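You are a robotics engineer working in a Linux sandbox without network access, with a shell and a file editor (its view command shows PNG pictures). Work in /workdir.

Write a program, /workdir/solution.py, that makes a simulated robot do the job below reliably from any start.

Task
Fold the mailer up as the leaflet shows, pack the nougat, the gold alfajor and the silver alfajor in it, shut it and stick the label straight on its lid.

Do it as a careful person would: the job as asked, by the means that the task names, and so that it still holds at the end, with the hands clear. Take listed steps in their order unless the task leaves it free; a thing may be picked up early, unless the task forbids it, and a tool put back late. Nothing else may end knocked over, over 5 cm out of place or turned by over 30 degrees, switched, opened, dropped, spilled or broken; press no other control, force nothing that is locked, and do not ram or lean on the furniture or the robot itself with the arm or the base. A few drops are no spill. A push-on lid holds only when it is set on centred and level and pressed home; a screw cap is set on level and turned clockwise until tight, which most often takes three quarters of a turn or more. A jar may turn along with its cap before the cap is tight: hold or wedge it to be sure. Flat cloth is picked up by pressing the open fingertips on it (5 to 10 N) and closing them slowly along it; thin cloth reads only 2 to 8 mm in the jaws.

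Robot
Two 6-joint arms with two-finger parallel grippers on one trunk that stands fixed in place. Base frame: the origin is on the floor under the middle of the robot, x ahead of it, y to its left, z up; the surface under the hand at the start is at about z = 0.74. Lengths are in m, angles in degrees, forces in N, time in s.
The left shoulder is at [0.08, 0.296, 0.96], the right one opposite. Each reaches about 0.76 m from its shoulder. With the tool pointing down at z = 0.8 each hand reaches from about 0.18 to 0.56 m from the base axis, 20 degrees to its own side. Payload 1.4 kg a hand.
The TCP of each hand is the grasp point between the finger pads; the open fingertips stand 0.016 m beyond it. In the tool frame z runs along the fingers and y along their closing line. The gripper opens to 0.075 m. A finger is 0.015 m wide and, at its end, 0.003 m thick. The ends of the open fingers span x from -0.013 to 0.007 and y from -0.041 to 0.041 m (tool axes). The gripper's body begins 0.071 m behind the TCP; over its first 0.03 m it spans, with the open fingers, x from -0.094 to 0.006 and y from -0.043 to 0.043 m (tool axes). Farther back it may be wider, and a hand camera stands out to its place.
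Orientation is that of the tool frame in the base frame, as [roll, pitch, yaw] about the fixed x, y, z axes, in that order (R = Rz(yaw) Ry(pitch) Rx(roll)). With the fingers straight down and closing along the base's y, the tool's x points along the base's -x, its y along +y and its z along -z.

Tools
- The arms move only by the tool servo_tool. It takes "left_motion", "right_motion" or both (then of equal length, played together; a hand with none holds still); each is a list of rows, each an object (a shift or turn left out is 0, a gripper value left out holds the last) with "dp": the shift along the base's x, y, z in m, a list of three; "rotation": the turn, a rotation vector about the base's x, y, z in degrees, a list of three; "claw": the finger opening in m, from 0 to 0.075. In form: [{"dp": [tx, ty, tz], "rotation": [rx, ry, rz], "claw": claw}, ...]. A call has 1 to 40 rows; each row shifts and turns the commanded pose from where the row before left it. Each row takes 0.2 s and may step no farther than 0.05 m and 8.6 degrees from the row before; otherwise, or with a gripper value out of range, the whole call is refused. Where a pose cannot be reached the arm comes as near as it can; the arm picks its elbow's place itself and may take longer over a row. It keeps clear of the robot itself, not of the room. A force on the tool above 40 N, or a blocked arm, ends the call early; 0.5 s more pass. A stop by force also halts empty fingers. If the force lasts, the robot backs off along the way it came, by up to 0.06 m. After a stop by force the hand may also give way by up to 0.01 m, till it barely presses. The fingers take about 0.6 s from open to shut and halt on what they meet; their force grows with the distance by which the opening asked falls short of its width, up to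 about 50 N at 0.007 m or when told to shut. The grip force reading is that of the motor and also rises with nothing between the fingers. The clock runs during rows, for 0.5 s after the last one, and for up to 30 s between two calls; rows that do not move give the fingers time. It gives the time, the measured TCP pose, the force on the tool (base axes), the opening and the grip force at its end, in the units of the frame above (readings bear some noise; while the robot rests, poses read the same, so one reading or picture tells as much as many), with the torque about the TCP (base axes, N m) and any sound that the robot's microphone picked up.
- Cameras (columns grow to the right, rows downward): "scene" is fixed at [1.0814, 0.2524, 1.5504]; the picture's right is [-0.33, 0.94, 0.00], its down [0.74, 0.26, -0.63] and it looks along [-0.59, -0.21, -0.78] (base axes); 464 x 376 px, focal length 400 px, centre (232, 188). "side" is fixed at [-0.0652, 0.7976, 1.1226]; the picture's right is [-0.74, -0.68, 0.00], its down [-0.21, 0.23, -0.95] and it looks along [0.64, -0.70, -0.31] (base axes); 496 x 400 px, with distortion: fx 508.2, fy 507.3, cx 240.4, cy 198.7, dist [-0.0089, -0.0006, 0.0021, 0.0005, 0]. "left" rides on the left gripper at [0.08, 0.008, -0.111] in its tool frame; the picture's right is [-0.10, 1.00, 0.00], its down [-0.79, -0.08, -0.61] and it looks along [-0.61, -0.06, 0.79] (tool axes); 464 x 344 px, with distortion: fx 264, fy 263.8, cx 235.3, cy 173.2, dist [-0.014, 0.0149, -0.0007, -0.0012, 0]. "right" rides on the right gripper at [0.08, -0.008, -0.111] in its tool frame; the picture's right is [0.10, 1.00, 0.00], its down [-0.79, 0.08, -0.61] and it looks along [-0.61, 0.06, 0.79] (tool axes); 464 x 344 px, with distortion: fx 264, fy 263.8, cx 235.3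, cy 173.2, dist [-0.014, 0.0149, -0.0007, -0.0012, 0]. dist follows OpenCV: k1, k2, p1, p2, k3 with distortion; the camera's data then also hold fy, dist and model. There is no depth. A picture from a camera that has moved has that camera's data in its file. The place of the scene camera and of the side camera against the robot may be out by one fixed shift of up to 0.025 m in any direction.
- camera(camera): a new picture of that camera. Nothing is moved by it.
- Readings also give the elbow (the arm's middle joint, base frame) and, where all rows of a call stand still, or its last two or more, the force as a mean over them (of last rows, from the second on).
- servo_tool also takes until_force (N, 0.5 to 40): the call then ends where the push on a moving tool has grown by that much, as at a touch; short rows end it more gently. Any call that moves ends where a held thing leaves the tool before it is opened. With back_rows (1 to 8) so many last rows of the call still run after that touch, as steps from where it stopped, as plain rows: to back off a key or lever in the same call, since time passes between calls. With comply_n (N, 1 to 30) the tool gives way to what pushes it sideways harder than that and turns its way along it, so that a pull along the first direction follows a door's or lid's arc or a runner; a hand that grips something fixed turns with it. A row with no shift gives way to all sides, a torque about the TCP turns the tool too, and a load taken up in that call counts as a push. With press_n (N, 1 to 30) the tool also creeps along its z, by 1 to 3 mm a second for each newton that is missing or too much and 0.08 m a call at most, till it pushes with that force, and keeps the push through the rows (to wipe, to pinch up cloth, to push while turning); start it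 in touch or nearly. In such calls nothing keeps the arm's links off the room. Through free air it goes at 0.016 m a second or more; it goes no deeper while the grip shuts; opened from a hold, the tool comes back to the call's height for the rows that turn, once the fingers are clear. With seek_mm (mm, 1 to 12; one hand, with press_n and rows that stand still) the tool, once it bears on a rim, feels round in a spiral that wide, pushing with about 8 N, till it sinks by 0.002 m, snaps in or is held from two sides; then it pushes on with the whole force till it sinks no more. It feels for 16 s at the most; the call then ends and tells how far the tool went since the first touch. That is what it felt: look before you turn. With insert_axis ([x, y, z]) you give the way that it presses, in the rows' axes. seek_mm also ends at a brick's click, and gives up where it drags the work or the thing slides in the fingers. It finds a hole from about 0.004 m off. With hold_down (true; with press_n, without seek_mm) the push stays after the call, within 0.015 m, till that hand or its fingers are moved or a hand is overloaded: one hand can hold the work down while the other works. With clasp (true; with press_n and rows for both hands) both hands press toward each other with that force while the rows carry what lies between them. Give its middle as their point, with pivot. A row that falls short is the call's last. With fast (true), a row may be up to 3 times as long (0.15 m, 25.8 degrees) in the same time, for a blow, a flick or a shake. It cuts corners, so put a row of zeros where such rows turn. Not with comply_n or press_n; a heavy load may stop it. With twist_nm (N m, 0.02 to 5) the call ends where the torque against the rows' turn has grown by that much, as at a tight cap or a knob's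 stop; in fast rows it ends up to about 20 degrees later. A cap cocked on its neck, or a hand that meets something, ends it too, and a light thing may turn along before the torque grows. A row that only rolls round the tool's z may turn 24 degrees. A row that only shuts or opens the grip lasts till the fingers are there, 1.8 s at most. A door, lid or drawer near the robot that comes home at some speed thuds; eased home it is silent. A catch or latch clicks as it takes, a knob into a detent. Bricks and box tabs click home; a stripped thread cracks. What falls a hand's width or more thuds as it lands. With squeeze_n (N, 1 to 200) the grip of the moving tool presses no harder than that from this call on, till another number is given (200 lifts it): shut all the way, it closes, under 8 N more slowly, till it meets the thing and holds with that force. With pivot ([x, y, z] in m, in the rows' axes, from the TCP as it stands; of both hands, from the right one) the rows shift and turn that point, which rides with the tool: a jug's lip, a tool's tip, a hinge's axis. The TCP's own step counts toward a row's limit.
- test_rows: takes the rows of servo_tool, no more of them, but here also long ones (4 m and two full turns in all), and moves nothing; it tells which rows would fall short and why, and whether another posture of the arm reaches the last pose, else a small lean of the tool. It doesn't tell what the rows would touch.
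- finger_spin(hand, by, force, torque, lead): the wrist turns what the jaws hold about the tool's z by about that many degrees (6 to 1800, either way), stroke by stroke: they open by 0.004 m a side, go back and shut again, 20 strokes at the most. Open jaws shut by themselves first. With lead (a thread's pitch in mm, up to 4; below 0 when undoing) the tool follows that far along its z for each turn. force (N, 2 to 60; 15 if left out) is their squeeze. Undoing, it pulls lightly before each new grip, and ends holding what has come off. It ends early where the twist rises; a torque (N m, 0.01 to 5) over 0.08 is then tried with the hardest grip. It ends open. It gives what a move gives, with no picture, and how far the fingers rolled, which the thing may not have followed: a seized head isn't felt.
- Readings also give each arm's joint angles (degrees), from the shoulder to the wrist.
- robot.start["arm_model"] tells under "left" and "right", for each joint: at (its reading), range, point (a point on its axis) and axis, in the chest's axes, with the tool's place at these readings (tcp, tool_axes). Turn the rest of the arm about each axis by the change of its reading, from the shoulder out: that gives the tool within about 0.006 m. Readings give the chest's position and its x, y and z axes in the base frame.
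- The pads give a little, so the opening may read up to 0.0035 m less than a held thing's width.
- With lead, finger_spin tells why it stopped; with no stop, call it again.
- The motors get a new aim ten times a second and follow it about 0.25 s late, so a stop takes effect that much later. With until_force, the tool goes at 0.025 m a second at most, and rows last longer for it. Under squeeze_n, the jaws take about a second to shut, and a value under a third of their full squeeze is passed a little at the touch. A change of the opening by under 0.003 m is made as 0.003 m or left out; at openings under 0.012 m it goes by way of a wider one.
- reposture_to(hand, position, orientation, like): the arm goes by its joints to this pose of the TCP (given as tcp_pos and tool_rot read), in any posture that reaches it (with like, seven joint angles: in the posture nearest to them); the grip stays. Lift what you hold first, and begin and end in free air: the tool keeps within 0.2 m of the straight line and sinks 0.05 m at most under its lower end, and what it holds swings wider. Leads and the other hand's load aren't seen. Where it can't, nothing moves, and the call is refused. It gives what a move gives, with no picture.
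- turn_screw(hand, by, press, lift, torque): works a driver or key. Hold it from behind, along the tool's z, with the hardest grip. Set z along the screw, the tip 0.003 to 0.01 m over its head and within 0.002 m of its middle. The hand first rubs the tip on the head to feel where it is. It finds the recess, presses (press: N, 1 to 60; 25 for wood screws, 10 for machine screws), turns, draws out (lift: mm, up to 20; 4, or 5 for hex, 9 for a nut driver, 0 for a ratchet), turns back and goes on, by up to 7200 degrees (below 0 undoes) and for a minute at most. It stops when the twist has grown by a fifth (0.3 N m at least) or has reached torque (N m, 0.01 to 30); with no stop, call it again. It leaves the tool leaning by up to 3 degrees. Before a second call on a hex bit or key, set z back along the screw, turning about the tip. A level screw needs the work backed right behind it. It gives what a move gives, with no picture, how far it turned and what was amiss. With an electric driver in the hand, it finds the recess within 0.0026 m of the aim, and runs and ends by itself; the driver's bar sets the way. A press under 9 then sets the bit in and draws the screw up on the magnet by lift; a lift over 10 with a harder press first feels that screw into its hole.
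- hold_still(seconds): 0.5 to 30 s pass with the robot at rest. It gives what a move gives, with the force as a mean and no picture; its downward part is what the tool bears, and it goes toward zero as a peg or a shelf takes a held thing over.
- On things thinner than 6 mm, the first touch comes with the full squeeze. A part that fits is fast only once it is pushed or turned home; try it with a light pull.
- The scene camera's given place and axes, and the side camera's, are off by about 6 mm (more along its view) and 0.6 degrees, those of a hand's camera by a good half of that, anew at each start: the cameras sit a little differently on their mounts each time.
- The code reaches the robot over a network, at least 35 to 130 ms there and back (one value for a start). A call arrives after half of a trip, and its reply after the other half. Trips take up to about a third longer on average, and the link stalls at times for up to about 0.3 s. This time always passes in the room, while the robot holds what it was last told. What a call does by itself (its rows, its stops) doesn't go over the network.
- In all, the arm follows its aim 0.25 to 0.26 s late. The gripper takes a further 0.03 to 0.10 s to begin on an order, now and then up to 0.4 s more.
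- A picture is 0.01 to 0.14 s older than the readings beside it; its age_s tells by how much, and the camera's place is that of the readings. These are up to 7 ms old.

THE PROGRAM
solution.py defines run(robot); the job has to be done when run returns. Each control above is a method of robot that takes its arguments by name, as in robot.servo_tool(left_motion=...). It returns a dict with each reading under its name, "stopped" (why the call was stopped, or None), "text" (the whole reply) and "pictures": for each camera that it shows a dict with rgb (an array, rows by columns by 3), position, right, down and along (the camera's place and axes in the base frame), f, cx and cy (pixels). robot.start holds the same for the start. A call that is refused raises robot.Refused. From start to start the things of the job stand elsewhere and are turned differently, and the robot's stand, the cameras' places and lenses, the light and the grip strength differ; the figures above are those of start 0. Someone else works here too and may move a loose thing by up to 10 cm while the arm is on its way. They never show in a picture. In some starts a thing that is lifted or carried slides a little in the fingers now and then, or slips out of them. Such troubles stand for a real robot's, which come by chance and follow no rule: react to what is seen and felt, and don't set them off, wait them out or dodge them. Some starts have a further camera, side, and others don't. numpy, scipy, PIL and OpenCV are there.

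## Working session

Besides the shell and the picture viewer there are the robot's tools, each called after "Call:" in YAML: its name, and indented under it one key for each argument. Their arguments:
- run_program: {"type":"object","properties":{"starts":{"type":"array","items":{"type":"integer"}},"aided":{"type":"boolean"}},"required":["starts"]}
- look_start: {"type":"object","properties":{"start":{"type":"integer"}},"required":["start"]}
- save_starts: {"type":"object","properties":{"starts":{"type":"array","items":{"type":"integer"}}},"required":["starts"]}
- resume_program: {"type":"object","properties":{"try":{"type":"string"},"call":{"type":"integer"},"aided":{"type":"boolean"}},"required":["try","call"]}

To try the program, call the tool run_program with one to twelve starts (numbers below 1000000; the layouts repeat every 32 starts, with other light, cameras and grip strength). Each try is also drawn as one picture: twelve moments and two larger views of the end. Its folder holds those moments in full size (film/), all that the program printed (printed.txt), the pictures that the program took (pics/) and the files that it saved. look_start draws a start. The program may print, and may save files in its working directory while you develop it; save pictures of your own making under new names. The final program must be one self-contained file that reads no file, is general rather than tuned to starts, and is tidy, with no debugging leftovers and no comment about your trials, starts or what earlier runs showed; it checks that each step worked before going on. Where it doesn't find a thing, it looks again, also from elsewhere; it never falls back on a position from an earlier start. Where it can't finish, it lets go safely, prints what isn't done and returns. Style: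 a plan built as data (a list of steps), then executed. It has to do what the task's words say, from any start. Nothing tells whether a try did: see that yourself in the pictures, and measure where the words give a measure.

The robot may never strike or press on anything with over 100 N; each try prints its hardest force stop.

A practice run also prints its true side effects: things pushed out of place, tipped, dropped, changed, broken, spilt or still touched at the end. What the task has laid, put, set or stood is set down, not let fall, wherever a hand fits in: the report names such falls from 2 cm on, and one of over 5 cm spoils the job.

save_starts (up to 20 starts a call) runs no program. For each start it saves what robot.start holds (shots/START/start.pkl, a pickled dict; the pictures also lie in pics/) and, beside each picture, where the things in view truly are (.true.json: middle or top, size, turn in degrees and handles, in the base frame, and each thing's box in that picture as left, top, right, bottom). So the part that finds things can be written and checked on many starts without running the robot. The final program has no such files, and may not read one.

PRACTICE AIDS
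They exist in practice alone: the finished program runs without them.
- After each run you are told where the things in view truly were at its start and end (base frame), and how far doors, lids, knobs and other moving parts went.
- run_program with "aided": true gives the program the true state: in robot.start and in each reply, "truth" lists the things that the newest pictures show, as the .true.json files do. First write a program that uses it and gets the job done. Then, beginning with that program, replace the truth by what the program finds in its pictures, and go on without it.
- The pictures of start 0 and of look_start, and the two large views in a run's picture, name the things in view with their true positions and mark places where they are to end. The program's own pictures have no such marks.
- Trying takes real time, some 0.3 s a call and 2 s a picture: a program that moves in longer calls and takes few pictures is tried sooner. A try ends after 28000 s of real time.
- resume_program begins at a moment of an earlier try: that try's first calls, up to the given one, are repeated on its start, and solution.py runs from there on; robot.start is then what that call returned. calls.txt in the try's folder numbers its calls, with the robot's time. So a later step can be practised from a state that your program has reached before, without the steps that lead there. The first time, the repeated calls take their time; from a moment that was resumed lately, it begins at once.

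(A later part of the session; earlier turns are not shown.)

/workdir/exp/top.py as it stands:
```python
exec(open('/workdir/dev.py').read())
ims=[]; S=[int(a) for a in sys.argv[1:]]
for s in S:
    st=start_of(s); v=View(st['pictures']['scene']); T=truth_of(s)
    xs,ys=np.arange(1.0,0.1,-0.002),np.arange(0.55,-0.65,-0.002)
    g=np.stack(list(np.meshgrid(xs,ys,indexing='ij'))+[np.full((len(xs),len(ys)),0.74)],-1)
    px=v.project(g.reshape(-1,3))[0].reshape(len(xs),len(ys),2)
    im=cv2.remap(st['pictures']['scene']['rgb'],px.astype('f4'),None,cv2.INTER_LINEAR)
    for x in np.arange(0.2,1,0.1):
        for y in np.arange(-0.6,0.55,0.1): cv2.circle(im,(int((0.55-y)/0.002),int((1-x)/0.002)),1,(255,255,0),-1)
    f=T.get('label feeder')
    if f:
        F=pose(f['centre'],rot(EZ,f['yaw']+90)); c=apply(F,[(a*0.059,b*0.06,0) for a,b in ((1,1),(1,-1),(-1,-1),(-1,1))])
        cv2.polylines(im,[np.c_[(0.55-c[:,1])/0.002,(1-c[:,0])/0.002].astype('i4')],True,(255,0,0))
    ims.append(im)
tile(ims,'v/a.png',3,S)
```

```bash
cd /workdir; cat src/k_label.py src/c_wares.py; cat exp/offline.py /tmp/scan2.py
```

```text
# ---------------------------------------------------------------- the label
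# Its x points from the end that the fingers hold to the far one.

LABEL_OVER_BOX = LOOKS["label"]._replace(ground="bare", turns=(-12, 0, 12))
UPRIGHT_RANGES = {"heading": (-140, 140), "pitch": (-10, 10, 32), "roll": (-28, 0, 28)}
LAYING_RANGES = {"slope": (6, 8, 22), **UPRIGHT_RANGES}


def upright(job, p):
    return facing(yaw_of(job.mailer.frame) + p["heading"], p["pitch"], p["roll"])


def label_place(mailer, turn):
    return mailer.frame @ pose((0.002, -0.021, HEIGHT + CARD / 2), rot(EZ, turn))


def dab(point, axes):
    """The shut fingertips press the label on at a point."""
    spot = foremost(axes, -EZ)
    return Stop(tool_at(point, axes, spot), 0.0, -6 * EZ, ("lid",), spot)


def laying(job, p, hand, grip, turn):
    """The moments in which a label, held with this grip, is laid on the lid and held down while the fingers leave it."""
    place, other, axes = label_place(job.mailer, turn), job.other(hand), upright(job, p)
    held = Stop(place @ turn_about(EX * LABEL_LENGTH / 2, EY, p["slope"]) @ np.linalg.inv(grip), 0.0, touch=("lid", "front"))
    loose, down = held.but(EZ * 0.003, claw=0.008), dab(apply(place, EX * (LABEL_LENGTH / 2 - 0.013)), axes)
    light, watching = down.but(force=NO_FORCE), Stop(looking_at(place[:3, 3] + EZ * 0.05, axes, 0.11, 0.3), 0.0)
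    stops = [("start", {hand: held.but(EZ * 0.045), other: watching}), ("near", {hand: held.but(EZ * 0.03), other: light.but(EZ * 0.075)}),
             ("near", {hand: held.but(EZ * 0.014), other: light.but(EZ * 0.03)}), ("lay", {hand: held}), ("press", {other: light}), ("press", {other: down}),
             ("loose", {hand: loose}), ("out", {hand: loose.back(0.045)}), ("leave", {other: light}), ("leave", {other: light.but(EZ * 0.04)})]
    return [Moment(phase, job.mailer, stop) for phase, stop in stops]


def label_holder(job):
    return next((hand for hand in job.rig.hands.values() if hand.carries), None)


class Inspect(Action):
    """Takes a close look at the label on its feeder."""

    seen = False

    def done(self, job):
        return self.seen

    def ways(self, job):
        return [(job.rig.right,), (job.rig.left,)]

    def ranges(self, job, hand):
        return UPRIGHT_RANGES

    def look(self, job):
        pass

    def script(self, job, p, hand):
        return [Moment("start", job.mailer, {hand: Stop(looking_at(job.label[:3, 3], upright(job, p), 0.11, 0.3), 0.0)})]

    def run(self, job, script, hand):
        job.find("label")
        self.seen = True


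class Peel(Action):
    """Pinches the end of the label that juts out from the feeder, with a grip that also serves to lay it, and lifts it off."""

    tries, bite = 4, 0.015
    name = "label"  #dev

    def done(self, job):
        return label_holder(job) is not None

    def ways(self, job):
        return [(hand, flip, turn) for hand in (job.rig.right, job.rig.left) for turn in (0, 180) for flip in (1, -1)]

    def ranges(self, job, *way):
        return {"aim": (-92, 92), "dip": (6, 8, 30), "v": (-0.015, 0, 0.015), **LAYING_RANGES}

    def held(self, p, flip, dip):
        """The tool's pose in the label's frame."""
        tip = np.stack(np.broadcast_arrays(self.bite - LABEL_LENGTH / 2 - 0.007 * np.abs(np.sin(np.radians(p["aim"]))), p["v"], 0), -1)
        return tool_at(tip, rot(EZ, p["aim"]) @ rot(EY, dip) @ np.array([flip * EY, flip * EZ, EX]).T, EZ * TIP)

    def script(self, job, p, hand, flip, turn):
        around = Stop(job.label @ self.held(p, flip, p["dip"]), 0.018 + 0.035 * np.tan(np.radians(p["dip"])), touch=("label feeder",))
        shut, along = around.but(claw=0.0), job.label[:3, 0]
        stops = [("start", around.but(-along * 0.03)), ("around", around), ("shut", shut), ("lift", shut.but(EZ * 0.02 - along * 0.003)), ("lift", shut.but(EZ * 0.07 - along * 0.015))]
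        later = laying(job, p, hand, np.linalg.inv(self.held(p, flip, 0 * p["dip"])), turn)
        return [Moment(phase, job.mailer, {hand: stop}) for phase, stop in stops] + [Moment("later", job.mailer, later[k].stops) for k in (0, 3, 5, 7)]

    def run(self, job, script, hand, flip, turn):
        rig, label, around = job.rig, Thing("label", job.label), stop_of(script, "around", hand)
        for back in (0, 0.004, 0.008):
            rig.move({hand: around.but(-job.label[:3, 0] * back)}, 0.04)
            rig.settle([hand], 0.001, 2)
            rig.move({hand: Stop(hand.goal, 0.0)}, 0.02, rest=5)
            trace("  opening", hand.opening)  #dev
            if hand.opening < 0.0012:
                break
            rig.grip(hand, around.claw)
        grip = inv(hand.tool()) @ job.label
        bend = np.cross(grip[:3, 2], EY * np.sign(grip[1, 2]))
        grip = turn_about(EZ * TIP, bend, math.degrees(math.asin(np.linalg.norm(bend)))) @ grip
        if label.fits(hand.opening):
            job.play(script, "lift", 0.04, jaws=False)
        if label.fits(hand.opening):
            hand.carries, hand.grip = label, pose(grip[:3, 3] * (1, 0, 1), grip[:3, :3])
        else:
            rig.grip(hand, around.claw)
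            rig.move({hand: script[0].stops[hand]}, 0.04)
            self.bite += 0.002
            Inspect().perform(job)


class Stick(Action):
    """Lays the label on the lid. The other hand holds its far end down while the fingers let go of the near one."""

    name = "label"  #dev

    def done(self, job):
        return label_holder(job) is None

    def ways(self, job):
        return [(label_holder(job), turn) for turn in (0, 180)]

    def ranges(self, job, *way):
        return LAYING_RANGES

    def look(self, job):
        job.look()
        hand = label_holder(job)
        score, found = spot(job.views(), LABEL_OVER_BOX, hand.tool() @ hand.grip, (0.02, 0.02))
        show_find(job, "label", score, found)  #dev
        if score > job.SURE:
            hand.grip = inv(hand.tool()) @ found

    def script(self, job, p, hand, turn):
        return laying(job, p, hand, hand.grip, turn)

    def run(self, job, script, hand, turn):
        rig = job.rig
        job.play(script, "near", 0.06)
        rig.settle([hand], 0.001, 3)
        job.play(script, "lay", 0.02)
        job.play(script, "press", 0.03)
        rig.wait(1.0)
        job.play(script, "loose", 0.02)
        job.play(script, "out", 0.03)
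        hand.carries = None
        job.play(script, "leave", 0.06)


class Smooth(Action):
    """Presses the label on all over with a fingertip, after a look at how it lies."""

    DABS = [(0, 0), (-0.017, 0), (0.017, 0), (0.034, 0.019), (0, 0.019), (-0.034, 0.019), (-0.034, -0.019), (0, -0.019), (0.034, -0.019)]
    place, pressed = None, False
    name = "label"  #dev

    def done(self, job):
        return self.pressed

    def ways(self, job):
        return [(job.rig.left,), (job.rig.right,)]

    def ranges(self, job, hand):
        return UPRIGHT_RANGES

    def look(self, job):
        job.look()
        score, found = spot(job.views(), LABEL_OVER_BOX, label_place(job.mailer, 0), (0.025, 0.04))
        show_find(job, "label", score, found)  #dev
        self.place = found if score > job.SURE else None

    def script(self, job, p, hand):
        place, axes = label_place(job.mailer, 0) if self.place is None else self.place, upright(job, p)
        stops = [("start", Stop(looking_at(label_place(job.mailer, 0)[:3, 3], axes, 0.11, 0.3), 0.0))]
        for u, v in self.DABS:
            down = dab(apply(place, (u, v, 0)), axes)
            light = down.but(force=NO_FORCE)
            stops += [("dab", stop) for stop in (light.but(EZ * 0.015), light, down, down, down, light, light.but(EZ * 0.015))]
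        return [Moment(phase, job.mailer, {hand: stop}) for phase, stop in stops + [("dab", light.but(EZ * 0.06))]]

    def run(self, job, script, hand):
        if self.place is None:
            return
        job.play(script, "dab", 0.045)
        askew = wrap(yaw_of(self.place) - yaw_of(job.mailer.frame), 180)
        self.pressed = True
        if abs(askew) > 6:
            print(f"The label lies {abs(askew):.0f} degrees askew.")


# ---------------------------------------------------------------- finding the other things

TABLE = 0.74
LABEL_LENGTH, LABEL_WIDTH = 0.085, 0.055
TABLE_MIDDLE, TABLE_HALVES = vec(0.5, 0, TABLE), vec(0.42, 0.62)


def rectangle(length, width):
    return np.array([(1, 1), (-1, 1), (-1, -1), (1, -1)]) * (length / 2, width / 2)


DISC = np.array([(math.cos(a), math.sin(a)) for a in np.radians(range(0, 360, 10))])
# Each thing's half sizes, the outline and height of its top, the tints of its middle, its rim and its ground, and the turns that it may have.
Look = namedtuple("Look", "halves outline top middle rim ground turns")
LOOKS = {"label": Look(vec(LABEL_LENGTH, LABEL_WIDTH, 0) / 2, rectangle(LABEL_LENGTH, LABEL_WIDTH), 0.075, "white", "white", "dark", range(-60, 61, 12)),
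         "nougat": Look(vec(0.0425, 0.02, 0.008), rectangle(0.085, 0.04), 0.016, "red", "red", "bare", range(-90, 90, 15)),
         "gold alfajor": Look(vec(0.0275, 0.0275, 0.009), DISC * 0.025, 0.018, "grey", "yellow", "bare", (0,)),
         "silver alfajor": Look(vec(0.0275, 0.0275, 0.009), DISC * 0.025, 0.018, "grey", "grey", "bare", (0,))}


def ramp(value, low, high):
    return np.clip((value - low) / (high - low), 0, 1)


class Patch:
    """A piece of a plane as a view shows it from straight above."""

    def __init__(self, view, frame, halves, cell):
        self.frame, self.cell = frame, cell
        self.grid = np.stack(np.meshgrid(*(np.arange(-n, n + 1) * cell for n in np.round(np.asarray(halves) / cell)), [0.0], indexing="ij"), -1)[:, :, 0]
        pixels, depth = view.project(apply(frame, self.grid.reshape(-1, 3)))
        pixels = pixels.reshape(*self.grid.shape[:2], 2)
        self.seen = view.within(pixels, 2) & (depth.reshape(pixels.shape[:2]) > 0.05) & (sample(view.hidden, pixels) == 0)
        self.colour, self.teal = np.log(sample(view.rgb, pixels) + 8), sample(view.teal, pixels)

    def tints(self, wood):
        """How much of each tint every cell shows, from 0 to 1, given the table's colour in this view."""
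        red, green, blue = np.moveaxis(cv2.GaussianBlur(self.colour, (0, 0), 0.7) - wood, -1, 0)
        plain, purple, light = 1 - ramp(self.teal, 0.3, 0.6), red + blue - 2 * green, ramp(green, -0.9, -0.5)
        grey, bright = ramp(blue - red, 0.1, 0.28) * plain, ramp(green, -0.28, -0.08)
        timber = (1 - ramp(np.abs(blue - red), 0.12, 0.22)) * (1 - ramp(np.abs(purple), 0.15, 0.25)) * light
        tints = {"grey": grey, "white": grey * bright, "yellow": ramp(green - blue, 0.08, 0.3), "red": np.maximum(ramp(purple, 0.2, 0.5), 0.6 * grey * bright),
                 "bare": np.maximum(timber, 1 - plain), "dark": grey * (1 - bright)}
        return {name: (tint * self.seen).astype(np.float32) for name, tint in tints.items()}

    def edges(self):
        """The edges' strength, times the cosine and the sine of twice their direction."""
        smooth = cv2.GaussianBlur(self.colour, (0, 0), 0.8)
        gx, gy = (cv2.Sobel(smooth, cv2.CV_32F, *d) / (8000 * self.cell) for d in ((0, 1), (1, 0)))
        doubled = ((gx + 1j * gy) ** 2).sum(-1)
        doubled *= self.seen * ramp(np.abs(doubled) ** 0.25, 0.1, 0.5) / (np.abs(doubled) + 1e-9)
        return doubled.real.astype(np.float32), doubled.imag.astype(np.float32)


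def wood_colour(view):
    """The logarithm of the table's colour in a view."""
    patch = Patch(view, pose(TABLE_MIDDLE), (0.22, 0.45), 0.008)
    colours = patch.colour[patch.seen & (patch.teal < 0.2)]
    if len(colours) < 50:
        return np.log(vec(200, 160, 105))
    colours = colours[colours[:, 1] >= np.percentile(colours[:, 1], 85) - 0.5]
    return np.median(colours[colours[:, 2] - colours[:, 0] <= np.percentile(colours[:, 2] - colours[:, 0], 65)], 0)


def stencils(outline, turn, foot, cell):
    """Weights over a thing's middle, its rim, its surroundings and its edges. Foot is where its base shows beside its top."""
    half = int(np.abs(outline).max() * 1.3 / cell + (np.linalg.norm(foot) + 0.014) / cell) + 2
    top = outline @ rot(EZ, turn)[:2, :2].T
    hull = cv2.convexHull(np.float32(np.vstack([top, top + foot])))[:, 0]
    fine = 4 * (2 * half + 1)

    def filled(polygon):
        image = np.zeros((fine, fine), np.uint8)
        cv2.fillConvexPoly(image, np.round((polygon[:, ::-1] / cell * 4 + fine / 2 - 0.5) * 8).astype(np.int32), 255, shift=3)
        return cv2.resize(image, (2 * half + 1,) * 2, interpolation=cv2.INTER_AREA) / np.float32(255)

    middle, face, whole = filled(top * 0.72), filled(top), filled(hull)
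    beyond = cv2.distanceTransform(np.uint8(whole < 0.5), cv2.DIST_L2, 3) * cell
    areas = [middle, face - middle, np.float32((beyond > 0.003 + cell) & (beyond < 0.012 + 2 * cell))]
    slopes = [cv2.Sobel(area, cv2.CV_32F, 0, 1) + 1j * cv2.Sobel(area, cv2.CV_32F, 1, 0) for area in [face, whole] + [middle, middle] * (len(outline) > 4)]
    lines = sum(slope ** 2 / (np.abs(slope) + 1e-9) for slope in slopes) / sum(np.abs(slope).sum() for slope in slopes)
    return [area / area.sum() for area in areas] + [np.float32(lines.real), np.float32(lines.imag)]


def likeness(view, look, frame, halves, cell, turns, solid=False):
    """How much each cell of a plane looks like the middle of a thing's top, from 0 to 1, for each turn; and how much of such a top shows."""
    patch = Patch(view, frame, halves, cell)
    tints, sight = patch.tints(wood_colour(view)), apply(inv(frame), view.pose[:3, 3])
    seen, scores = np.float32(patch.seen), []
    if not seen.any():
        return np.zeros((len(turns), *seen.shape)), seen, patch.grid

    def summed(layer, weight):
        return cv2.filter2D(layer, -1, weight, borderType=cv2.BORDER_CONSTANT)

    edges = patch.edges()
    for turn in turns:
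        middle, rim, around, *lines = stencils(look.outline, turn, np.clip(solid * 2 * look.halves[2] * sight[:2] / sight[2], -0.03, 0.03), cell)
        colour = np.minimum(summed(tints[look.middle], middle), 1.3 * summed(tints[look.rim], rim)) - 0.7 * summed(tints[look.rim] + (1 - seen) / 2, around)
        outline = sum(summed(*pair) for pair in zip(edges, lines))
        scores.append(np.sqrt(np.maximum(colour, 0) * np.maximum(outline, 0)) * ramp(summed(tints[look.ground] + (1 - seen) / 3, around), 0.15, 0.5))
    return np.array(scores), ramp(summed(seen, (middle + rim) / 2), 0.75, 0.95), patch.grid


def spot(views, look, frame, halves):
    """Where on the plane of a frame, within these half sizes, the views agree on the top of a thing: how well, and its frame there."""
    total, count = 0, 0.3
    for view in views:
        scores, shown, grid = likeness(view, look, frame, np.add(halves, 0.06), 0.004, look.turns)
        total, count = total + shown * maximum_filter(scores, (1, 5, 5)), count + shown
    merit = uniform_filter(total / count * (np.abs(grid[..., :2]) <= halves).all(-1), (1, 3, 3))
    turn, *cell = np.unravel_index(merit.argmax(), merit.shape)
    frame = frame @ pose(grid[tuple(cell)], rot(EZ, look.turns[turn]))
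    shifts, weights, total, count = [np.zeros(6)], [1e-6], 0, 0.2
    for view in views:
        found = frame
        for turns in ((-9, -6, -3, 0, 3, 6, 9), (-2, -1, 0, 1, 2)) if len(look.turns) > 1 else ((0,),):
            scores, shown, grid = likeness(view, look, found, (0.09, 0.09), 0.001, turns, True)
            scores *= np.linalg.norm(grid, axis=-1) < 0.022
            turn, *cell = np.unravel_index(scores.argmax(), scores.shape)
            found, shown = found @ pose(grid[tuple(cell)], rot(EZ, turns[turn])), shown[90, 90]
            if scores.max() < 0.2:
                break
        nearness = np.linalg.norm(view.pose[:3, 3] - frame[:3, 3]) ** -1
        total, count = total + shown * scores.max(), count + shown
        shifts.append(gap(frame, found))
        weights.append((shown + 0.01) * (scores.max() * nearness) ** 4)
    return float(total / count), nudge(frame, np.average(shifts, 0, weights))


def best_corner(gains, cell, towards):
    """The corner of the quarter of the table's plane, reaching toward these signs, that holds the greatest gains."""
    sums = gains[::-towards[0], ::-towards[1]].cumsum(0).cumsum(1)[::-towards[0], ::-towards[1]]
    return TABLE_MIDDLE[:2] + (np.array(np.unravel_index(sums.argmax(), sums.shape)) - np.array(sums.shape) // 2) * cell


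def find_bounds(views, cell=0.005):
    """The table's near left corner, and that of the leaflet, behind which no view shows bare table."""
    patches = [Patch(view, pose(TABLE_MIDDLE), TABLE_HALVES, cell) for view in views]
    x, y, _ = np.moveaxis(patches[0].grid + TABLE_MIDDLE, -1, 0)
    # A camera that is nearer than the edge takes the table's front face for a part of its top.
    trust = [patch.seen * np.where((x < view.pose[0, 3] + 0.01) | (x > 0.4), 1, 0.2) for view, patch in zip(views, patches)]
    seen = np.sum(trust, 0)
    share = sum(weight * patch.tints(wood_colour(view))["bare"] for weight, view, patch in zip(trust, views, patches)) / np.maximum(seen, 0.1)
    table = best_corner((share - 0.6) * np.minimum(seen, 2) * ((x < 0.42) | (y > 0.2)) * (y > -0.45), cell, (1, -1))
    leaflet = best_corner((0.45 - share) * np.minimum(seen, 3) * (x > 0.56) * (y > -0.4) * (y < table[1] - 0.1), cell, (1, -1))
    return table, leaflet
exec(open('/workdir/dev.py').read()); exec(open('/workdir/exp/steps.py').read())
def fake_job(s,x=0.39):
    st=start_of(s); T=truth_of(s)
    class R: start=st; Refused=Exception
    rig=Rig(R()); job=Job(rig); job.mailer=Mailer(true_pose(T['mailer'])); true_fixtures(job,T)
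    if x: job.mailer.frame[0,3]=x
    return job
EDGES=[.112,.112,.104,.1,.11,.132,.126,.18,.166,.166,.202,.146,.206,.118,.162,.116,.13,.148,.13,.1,.106,.148,.132,.134,.178,.152,.136,.138,.19,.13,.124,.142]
def layout_job(s):
    job=fake_job(s,None); F=job.mailer.frame; T=truth_of(s)
    job.corner=vec(F[0,3]-EDGES[s],max(apply(F,EDGE_POINT)[:,1].max(),job.things['nougat'].frame[1,3]+0.04)+0.03)
    job.label=job.fixtures.pop('label')[0]@pose(r=rot(EZ,90)); job.fixtures['label feeder']=(job.label@pose((0.041,0,-0.0375)),vec(0.06,0.06,0.0375))
    job.fixtures['leaflet']=(pose((F[0,3]+0.27,F[1,3]-0.12,TABLE),rot(EY,27))@pose((0.05,-0.21,0.15)),vec(0.05,0.21,0.15))
    return job
def dry(job,first,last,STEPS=None):
    out=[]
    for k,a in enumerate((STEPS or all_steps())[:last]):
        if k<4: continue
        if isinstance(a,Release): job.kept.remove(job.rig.hands[a.side]); continue
        if k<first and isinstance(a,(Pry,Carry)) and not getattr(a,'keep',0):
            job.mailer=job.mailer.folded({a.panel:a.enough+4}) if isinstance(a,Pry) else a.rest(job.mailer); continue
        w=0
        for n in range(3):
            worst,p,way=job.plan(a); sc=a.script(job,p,*way); w=max(w,worst)
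            for m in sc:
                if m.phase=='later': continue
                job.mailer=m.mailer
                for h,st in m.stops.items(): h.motor=h.solve(st.tool)[0]; h.goal=st.tool; h.claw=float(st.claw); h.load=st.load(); h.touch=st.touch
            if getattr(a,'keep',0) or isinstance(a,(Keep,Hold)): job.kept.append(way[0])
            if isinstance(a,Roll) or a.done(job): break
        out.append((k,w,way[0].name[0]))
    return out
def dry2(job,acts):
    class R: n=0
    if job.rig.robot is None: job.rig.robot=R()
    for a in acts:
        if isinstance(a,Release): job.kept.remove(job.rig.hands[a.side]); continue
        worst,p,way=job.plan(a)
        for m in a.script(job,p,*way):
            if m.phase=='later': continue
            job.mailer=m.mailer
            for h,st in m.stops.items(): h.motor=h.solve(st.tool)[0]-h.offset; h.goal=st.tool; h.claw=float(st.claw); h.load=st.load(); h.touch=st.touch
        if getattr(a,'keep',0) or isinstance(a,(Keep,Hold)): job.kept.append(way[0])
if __name__=='__main__':
  first,last=map(int,sys.argv[1].split(':'))
  for s in map(int,sys.argv[2:]):
    job=fake_job(s); print('start',s,job.mailer.frame[:2,3],round(yaw_of(job.mailer.frame)))
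    dry(job,first,last)
exec(open('/workdir/exp/offline.py').read().split("if __name__")[0])
import sys
QUIET=True
def tight(job,a):
    worst,p,way=job.plan(a); sc=a.script(job,p,*way)
    for m in sc:
        if m.phase=='later': continue
        job.mailer=m.mailer
        for h,st in m.stops.items(): h.motor=h.solve(st.tool)[0]-h.offset; h.goal=st.tool; h.claw=float(st.claw); h.load=st.load(); h.touch=st.touch
    if isinstance(a,Keep): job.kept.append(way[0])
    return '%s %.2f'%(type(a).__name__,worst)
BOX={n:90 for n in NAMES[1:] if not(n in('lid','flap') or 'wing' in n)}
def stage(job,x,y,yaw):
    job.things={}; job.kept=[]
    class R: n=0
    job.rig.robot=R()
    job.mailer=Mailer(lying(x,y,yaw)).folded(BOX); out=[]
    out.append(tight(job,Keep("right", (-0.025, -0.015, 0), (30, 45, 55), [Flap.PEAK]))); out.append(tight(job,Flap())); job.kept=[]
    out.append(tight(job,Wings())); out.append(tight(job,Enter())); job.mailer=job.mailer.folded({'lid':33,**dict.fromkeys(WINGS,88)}); out.append(tight(job,Tuck())); out.append(tight(job,Peel()))
    return out
if __name__=='__main__':
  for s in map(int,sys.argv[1:]):
    job=layout_job(s)
    print('L',s,job.label[:2,3].round(2),round(yaw_of(job.label)),'edge %.2f'%job.corner[0])
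    for x,y,yaw in ((0.425,0,-4),(0.425,0.03,-4),(0.425,0.06,-4),(0.425,0.09,-8)):
        f=job.fixtures['label feeder']; d=distances(apply(lying(x,y,yaw),(0.03,-0.083,0.02)),{'f':f})[0]
        print('  ',x,y,yaw,'d %.3f'%d,*stage(job,x,y,yaw),flush=True)
```

```bash
cd /workdir; cat /tmp/top.py; cat /tmp/sub.py; cat build.sh; cat dev.py | head -30; python3 /tmp/top.py 3 11 23 2; ls -t v | head -3
```

```text
exec(open('/workdir/exp/offline.py').read().split("if __name__")[0])
def draw(job,extra=(),S=420):
    img=np.full((int(0.75*S),int(1.1*S),3),235,'u1')
    def px(P): P=np.atleast_2d(P); return np.round(np.c_[(0.55-P[:,1])*S,(0.9-P[:,0])*S]*4).astype(np.int32)
    for m,c in [(job.mailer,(0,150,150))]+[(e,(200,0,200)) for e in extra]:
        for p,o in zip(m.poses(),OUTLINES): cv2.polylines(img,[px(apply(p,o))],True,c,1,cv2.LINE_AA,2)
    for n,(f,h) in job.solids().items():
        if n=='trunk': continue
        P=apply(f,np.array(box_corners(*[(-1,1)]*3))*h); cv2.polylines(img,[cv2.convexHull(px(P))],True,{'nougat':(255,0,0),'gold alfajor':(200,150,0),'silver alfajor':(90,90,90)}.get(n,(0,0,255)),1,cv2.LINE_AA,2)
    c=job.corner; cv2.polylines(img,[px([(c[0],-0.55),c,(0.9,c[1])])],False,(0,0,0),1,cv2.LINE_AA,2)
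    return img
if __name__=='__main__':
    ims=[];L=list(map(int,sys.argv[1:]))
    for s in L:
        job=layout_job(s); sl=Slide(); sl.done(job); ims.append(draw(job,[Mailer(sl.goal)]))
    tile(ims,'/workdir/v/a.png',3,L)
def sub(f,a,b,n=1):
    f='/workdir/src/'+f if '/' not in f else f
    s=open(f).read(); assert s.count(a)>=1,(f,a); assert n==0 or s.count(a)==n,(f,a,s.count(a)); open(f,'w').write(s.replace(a,b))
#!/bin/bash
# build.sh exp/x.py : dev build
cd /workdir; cat src/*.py devhead.py "$@" > solution.py; python3 -c "import ast;ast.parse(open('solution.py').read())"
import pickle,json,glob,os,sys,time
for f in sorted(glob.glob('/workdir/src/*.py')): exec(compile(open(f).read(),f,'exec'))
exec(open('/workdir/devhead.py').read())
def truth_of(s):
    T={}
    for f in glob.glob(f'/workdir/shots/{s}/pics/*.true.json'):
        for t in json.load(open(f))['things']: T.setdefault(t['name'],t)
    return T
def start_of(s): return pickle.load(open(f'/workdir/shots/{s}/start.pkl','rb'))
def true_frame(m): return pose([*m['centre'][:2],0.7415],rot(EZ,m['yaw']+90))
def overlay(view,mailer,scale=2,flip=False):
    img=cv2.resize(view.rgb.astype('u1'),None,fx=scale,fy=scale,interpolation=cv2.INTER_CUBIC)
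    hid=cv2.resize(view.hidden,None,fx=scale,fy=scale); cs,_=cv2.findContours(hid,cv2.RETR_LIST,cv2.CHAIN_APPROX_NONE); cv2.drawContours(img,cs,-1,(90,90,255),1)
    if mailer is not None:
        poses=mailer.poses(); P=np.einsum("nij,nj->ni",poses[EDGE_OWNER,:3,:3],EDGE_POINT)+poses[EDGE_OWNER,:3,3]
        f,r=cast(poses,view.pose[:3,3],P); uv,z=view.project(P); vis=(r>1-0.005/np.maximum(z,.01))&(z>0.02)
        for u in uv[vis]: cv2.circle(img,tuple(np.round((u+.5)*scale-.5).astype(int)),0,(255,255,0),-1)
        o,pts,px,n,w=outline_in(view,poses)
        if len(px):
            off,found,seen=find_rims(view,px,n,3)
            for u,f in zip(px,found&(abs(off)<1.5)): cv2.circle(img,tuple(np.round((u+.5)*scale-.5).astype(int)),1,(0,255,0) if f else (255,0,0),-1)
    return np.ascontiguousarray(img[::-1,::-1]) if flip else img
def tile(imgs,path,cols=2,labels=None):
    h=max(i.shape[0] for i in imgs); w=max(i.shape[1] for i in imgs); W=np.zeros((h*((len(imgs)+cols-1)//cols),w*cols,3),'u1')
    for k,i in enumerate(imgs):
        W[h*(k//cols):h*(k//cols)+i.shape[0],w*(k%cols):w*(k%cols)+i.shape[1]]=i
        if labels: cv2.putText(W,str(labels[k]),(w*(k%cols)+3,h*(k//cols)+14),0,0.5,(255,255,0))
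    cv2.imwrite(path,W[...,::-1])
slide 10.0 8.1 [ 0.43  0.07 -8.  ]
slide 34.0 4.4 [  0.38    0.085 -12.   ]
slide 13.2 7.8 [ 0.35  0.07 -4.  ]
slide 6.8 2.0 [0.42  0.175 0.   ]
a.png
m.png
cal.png
```

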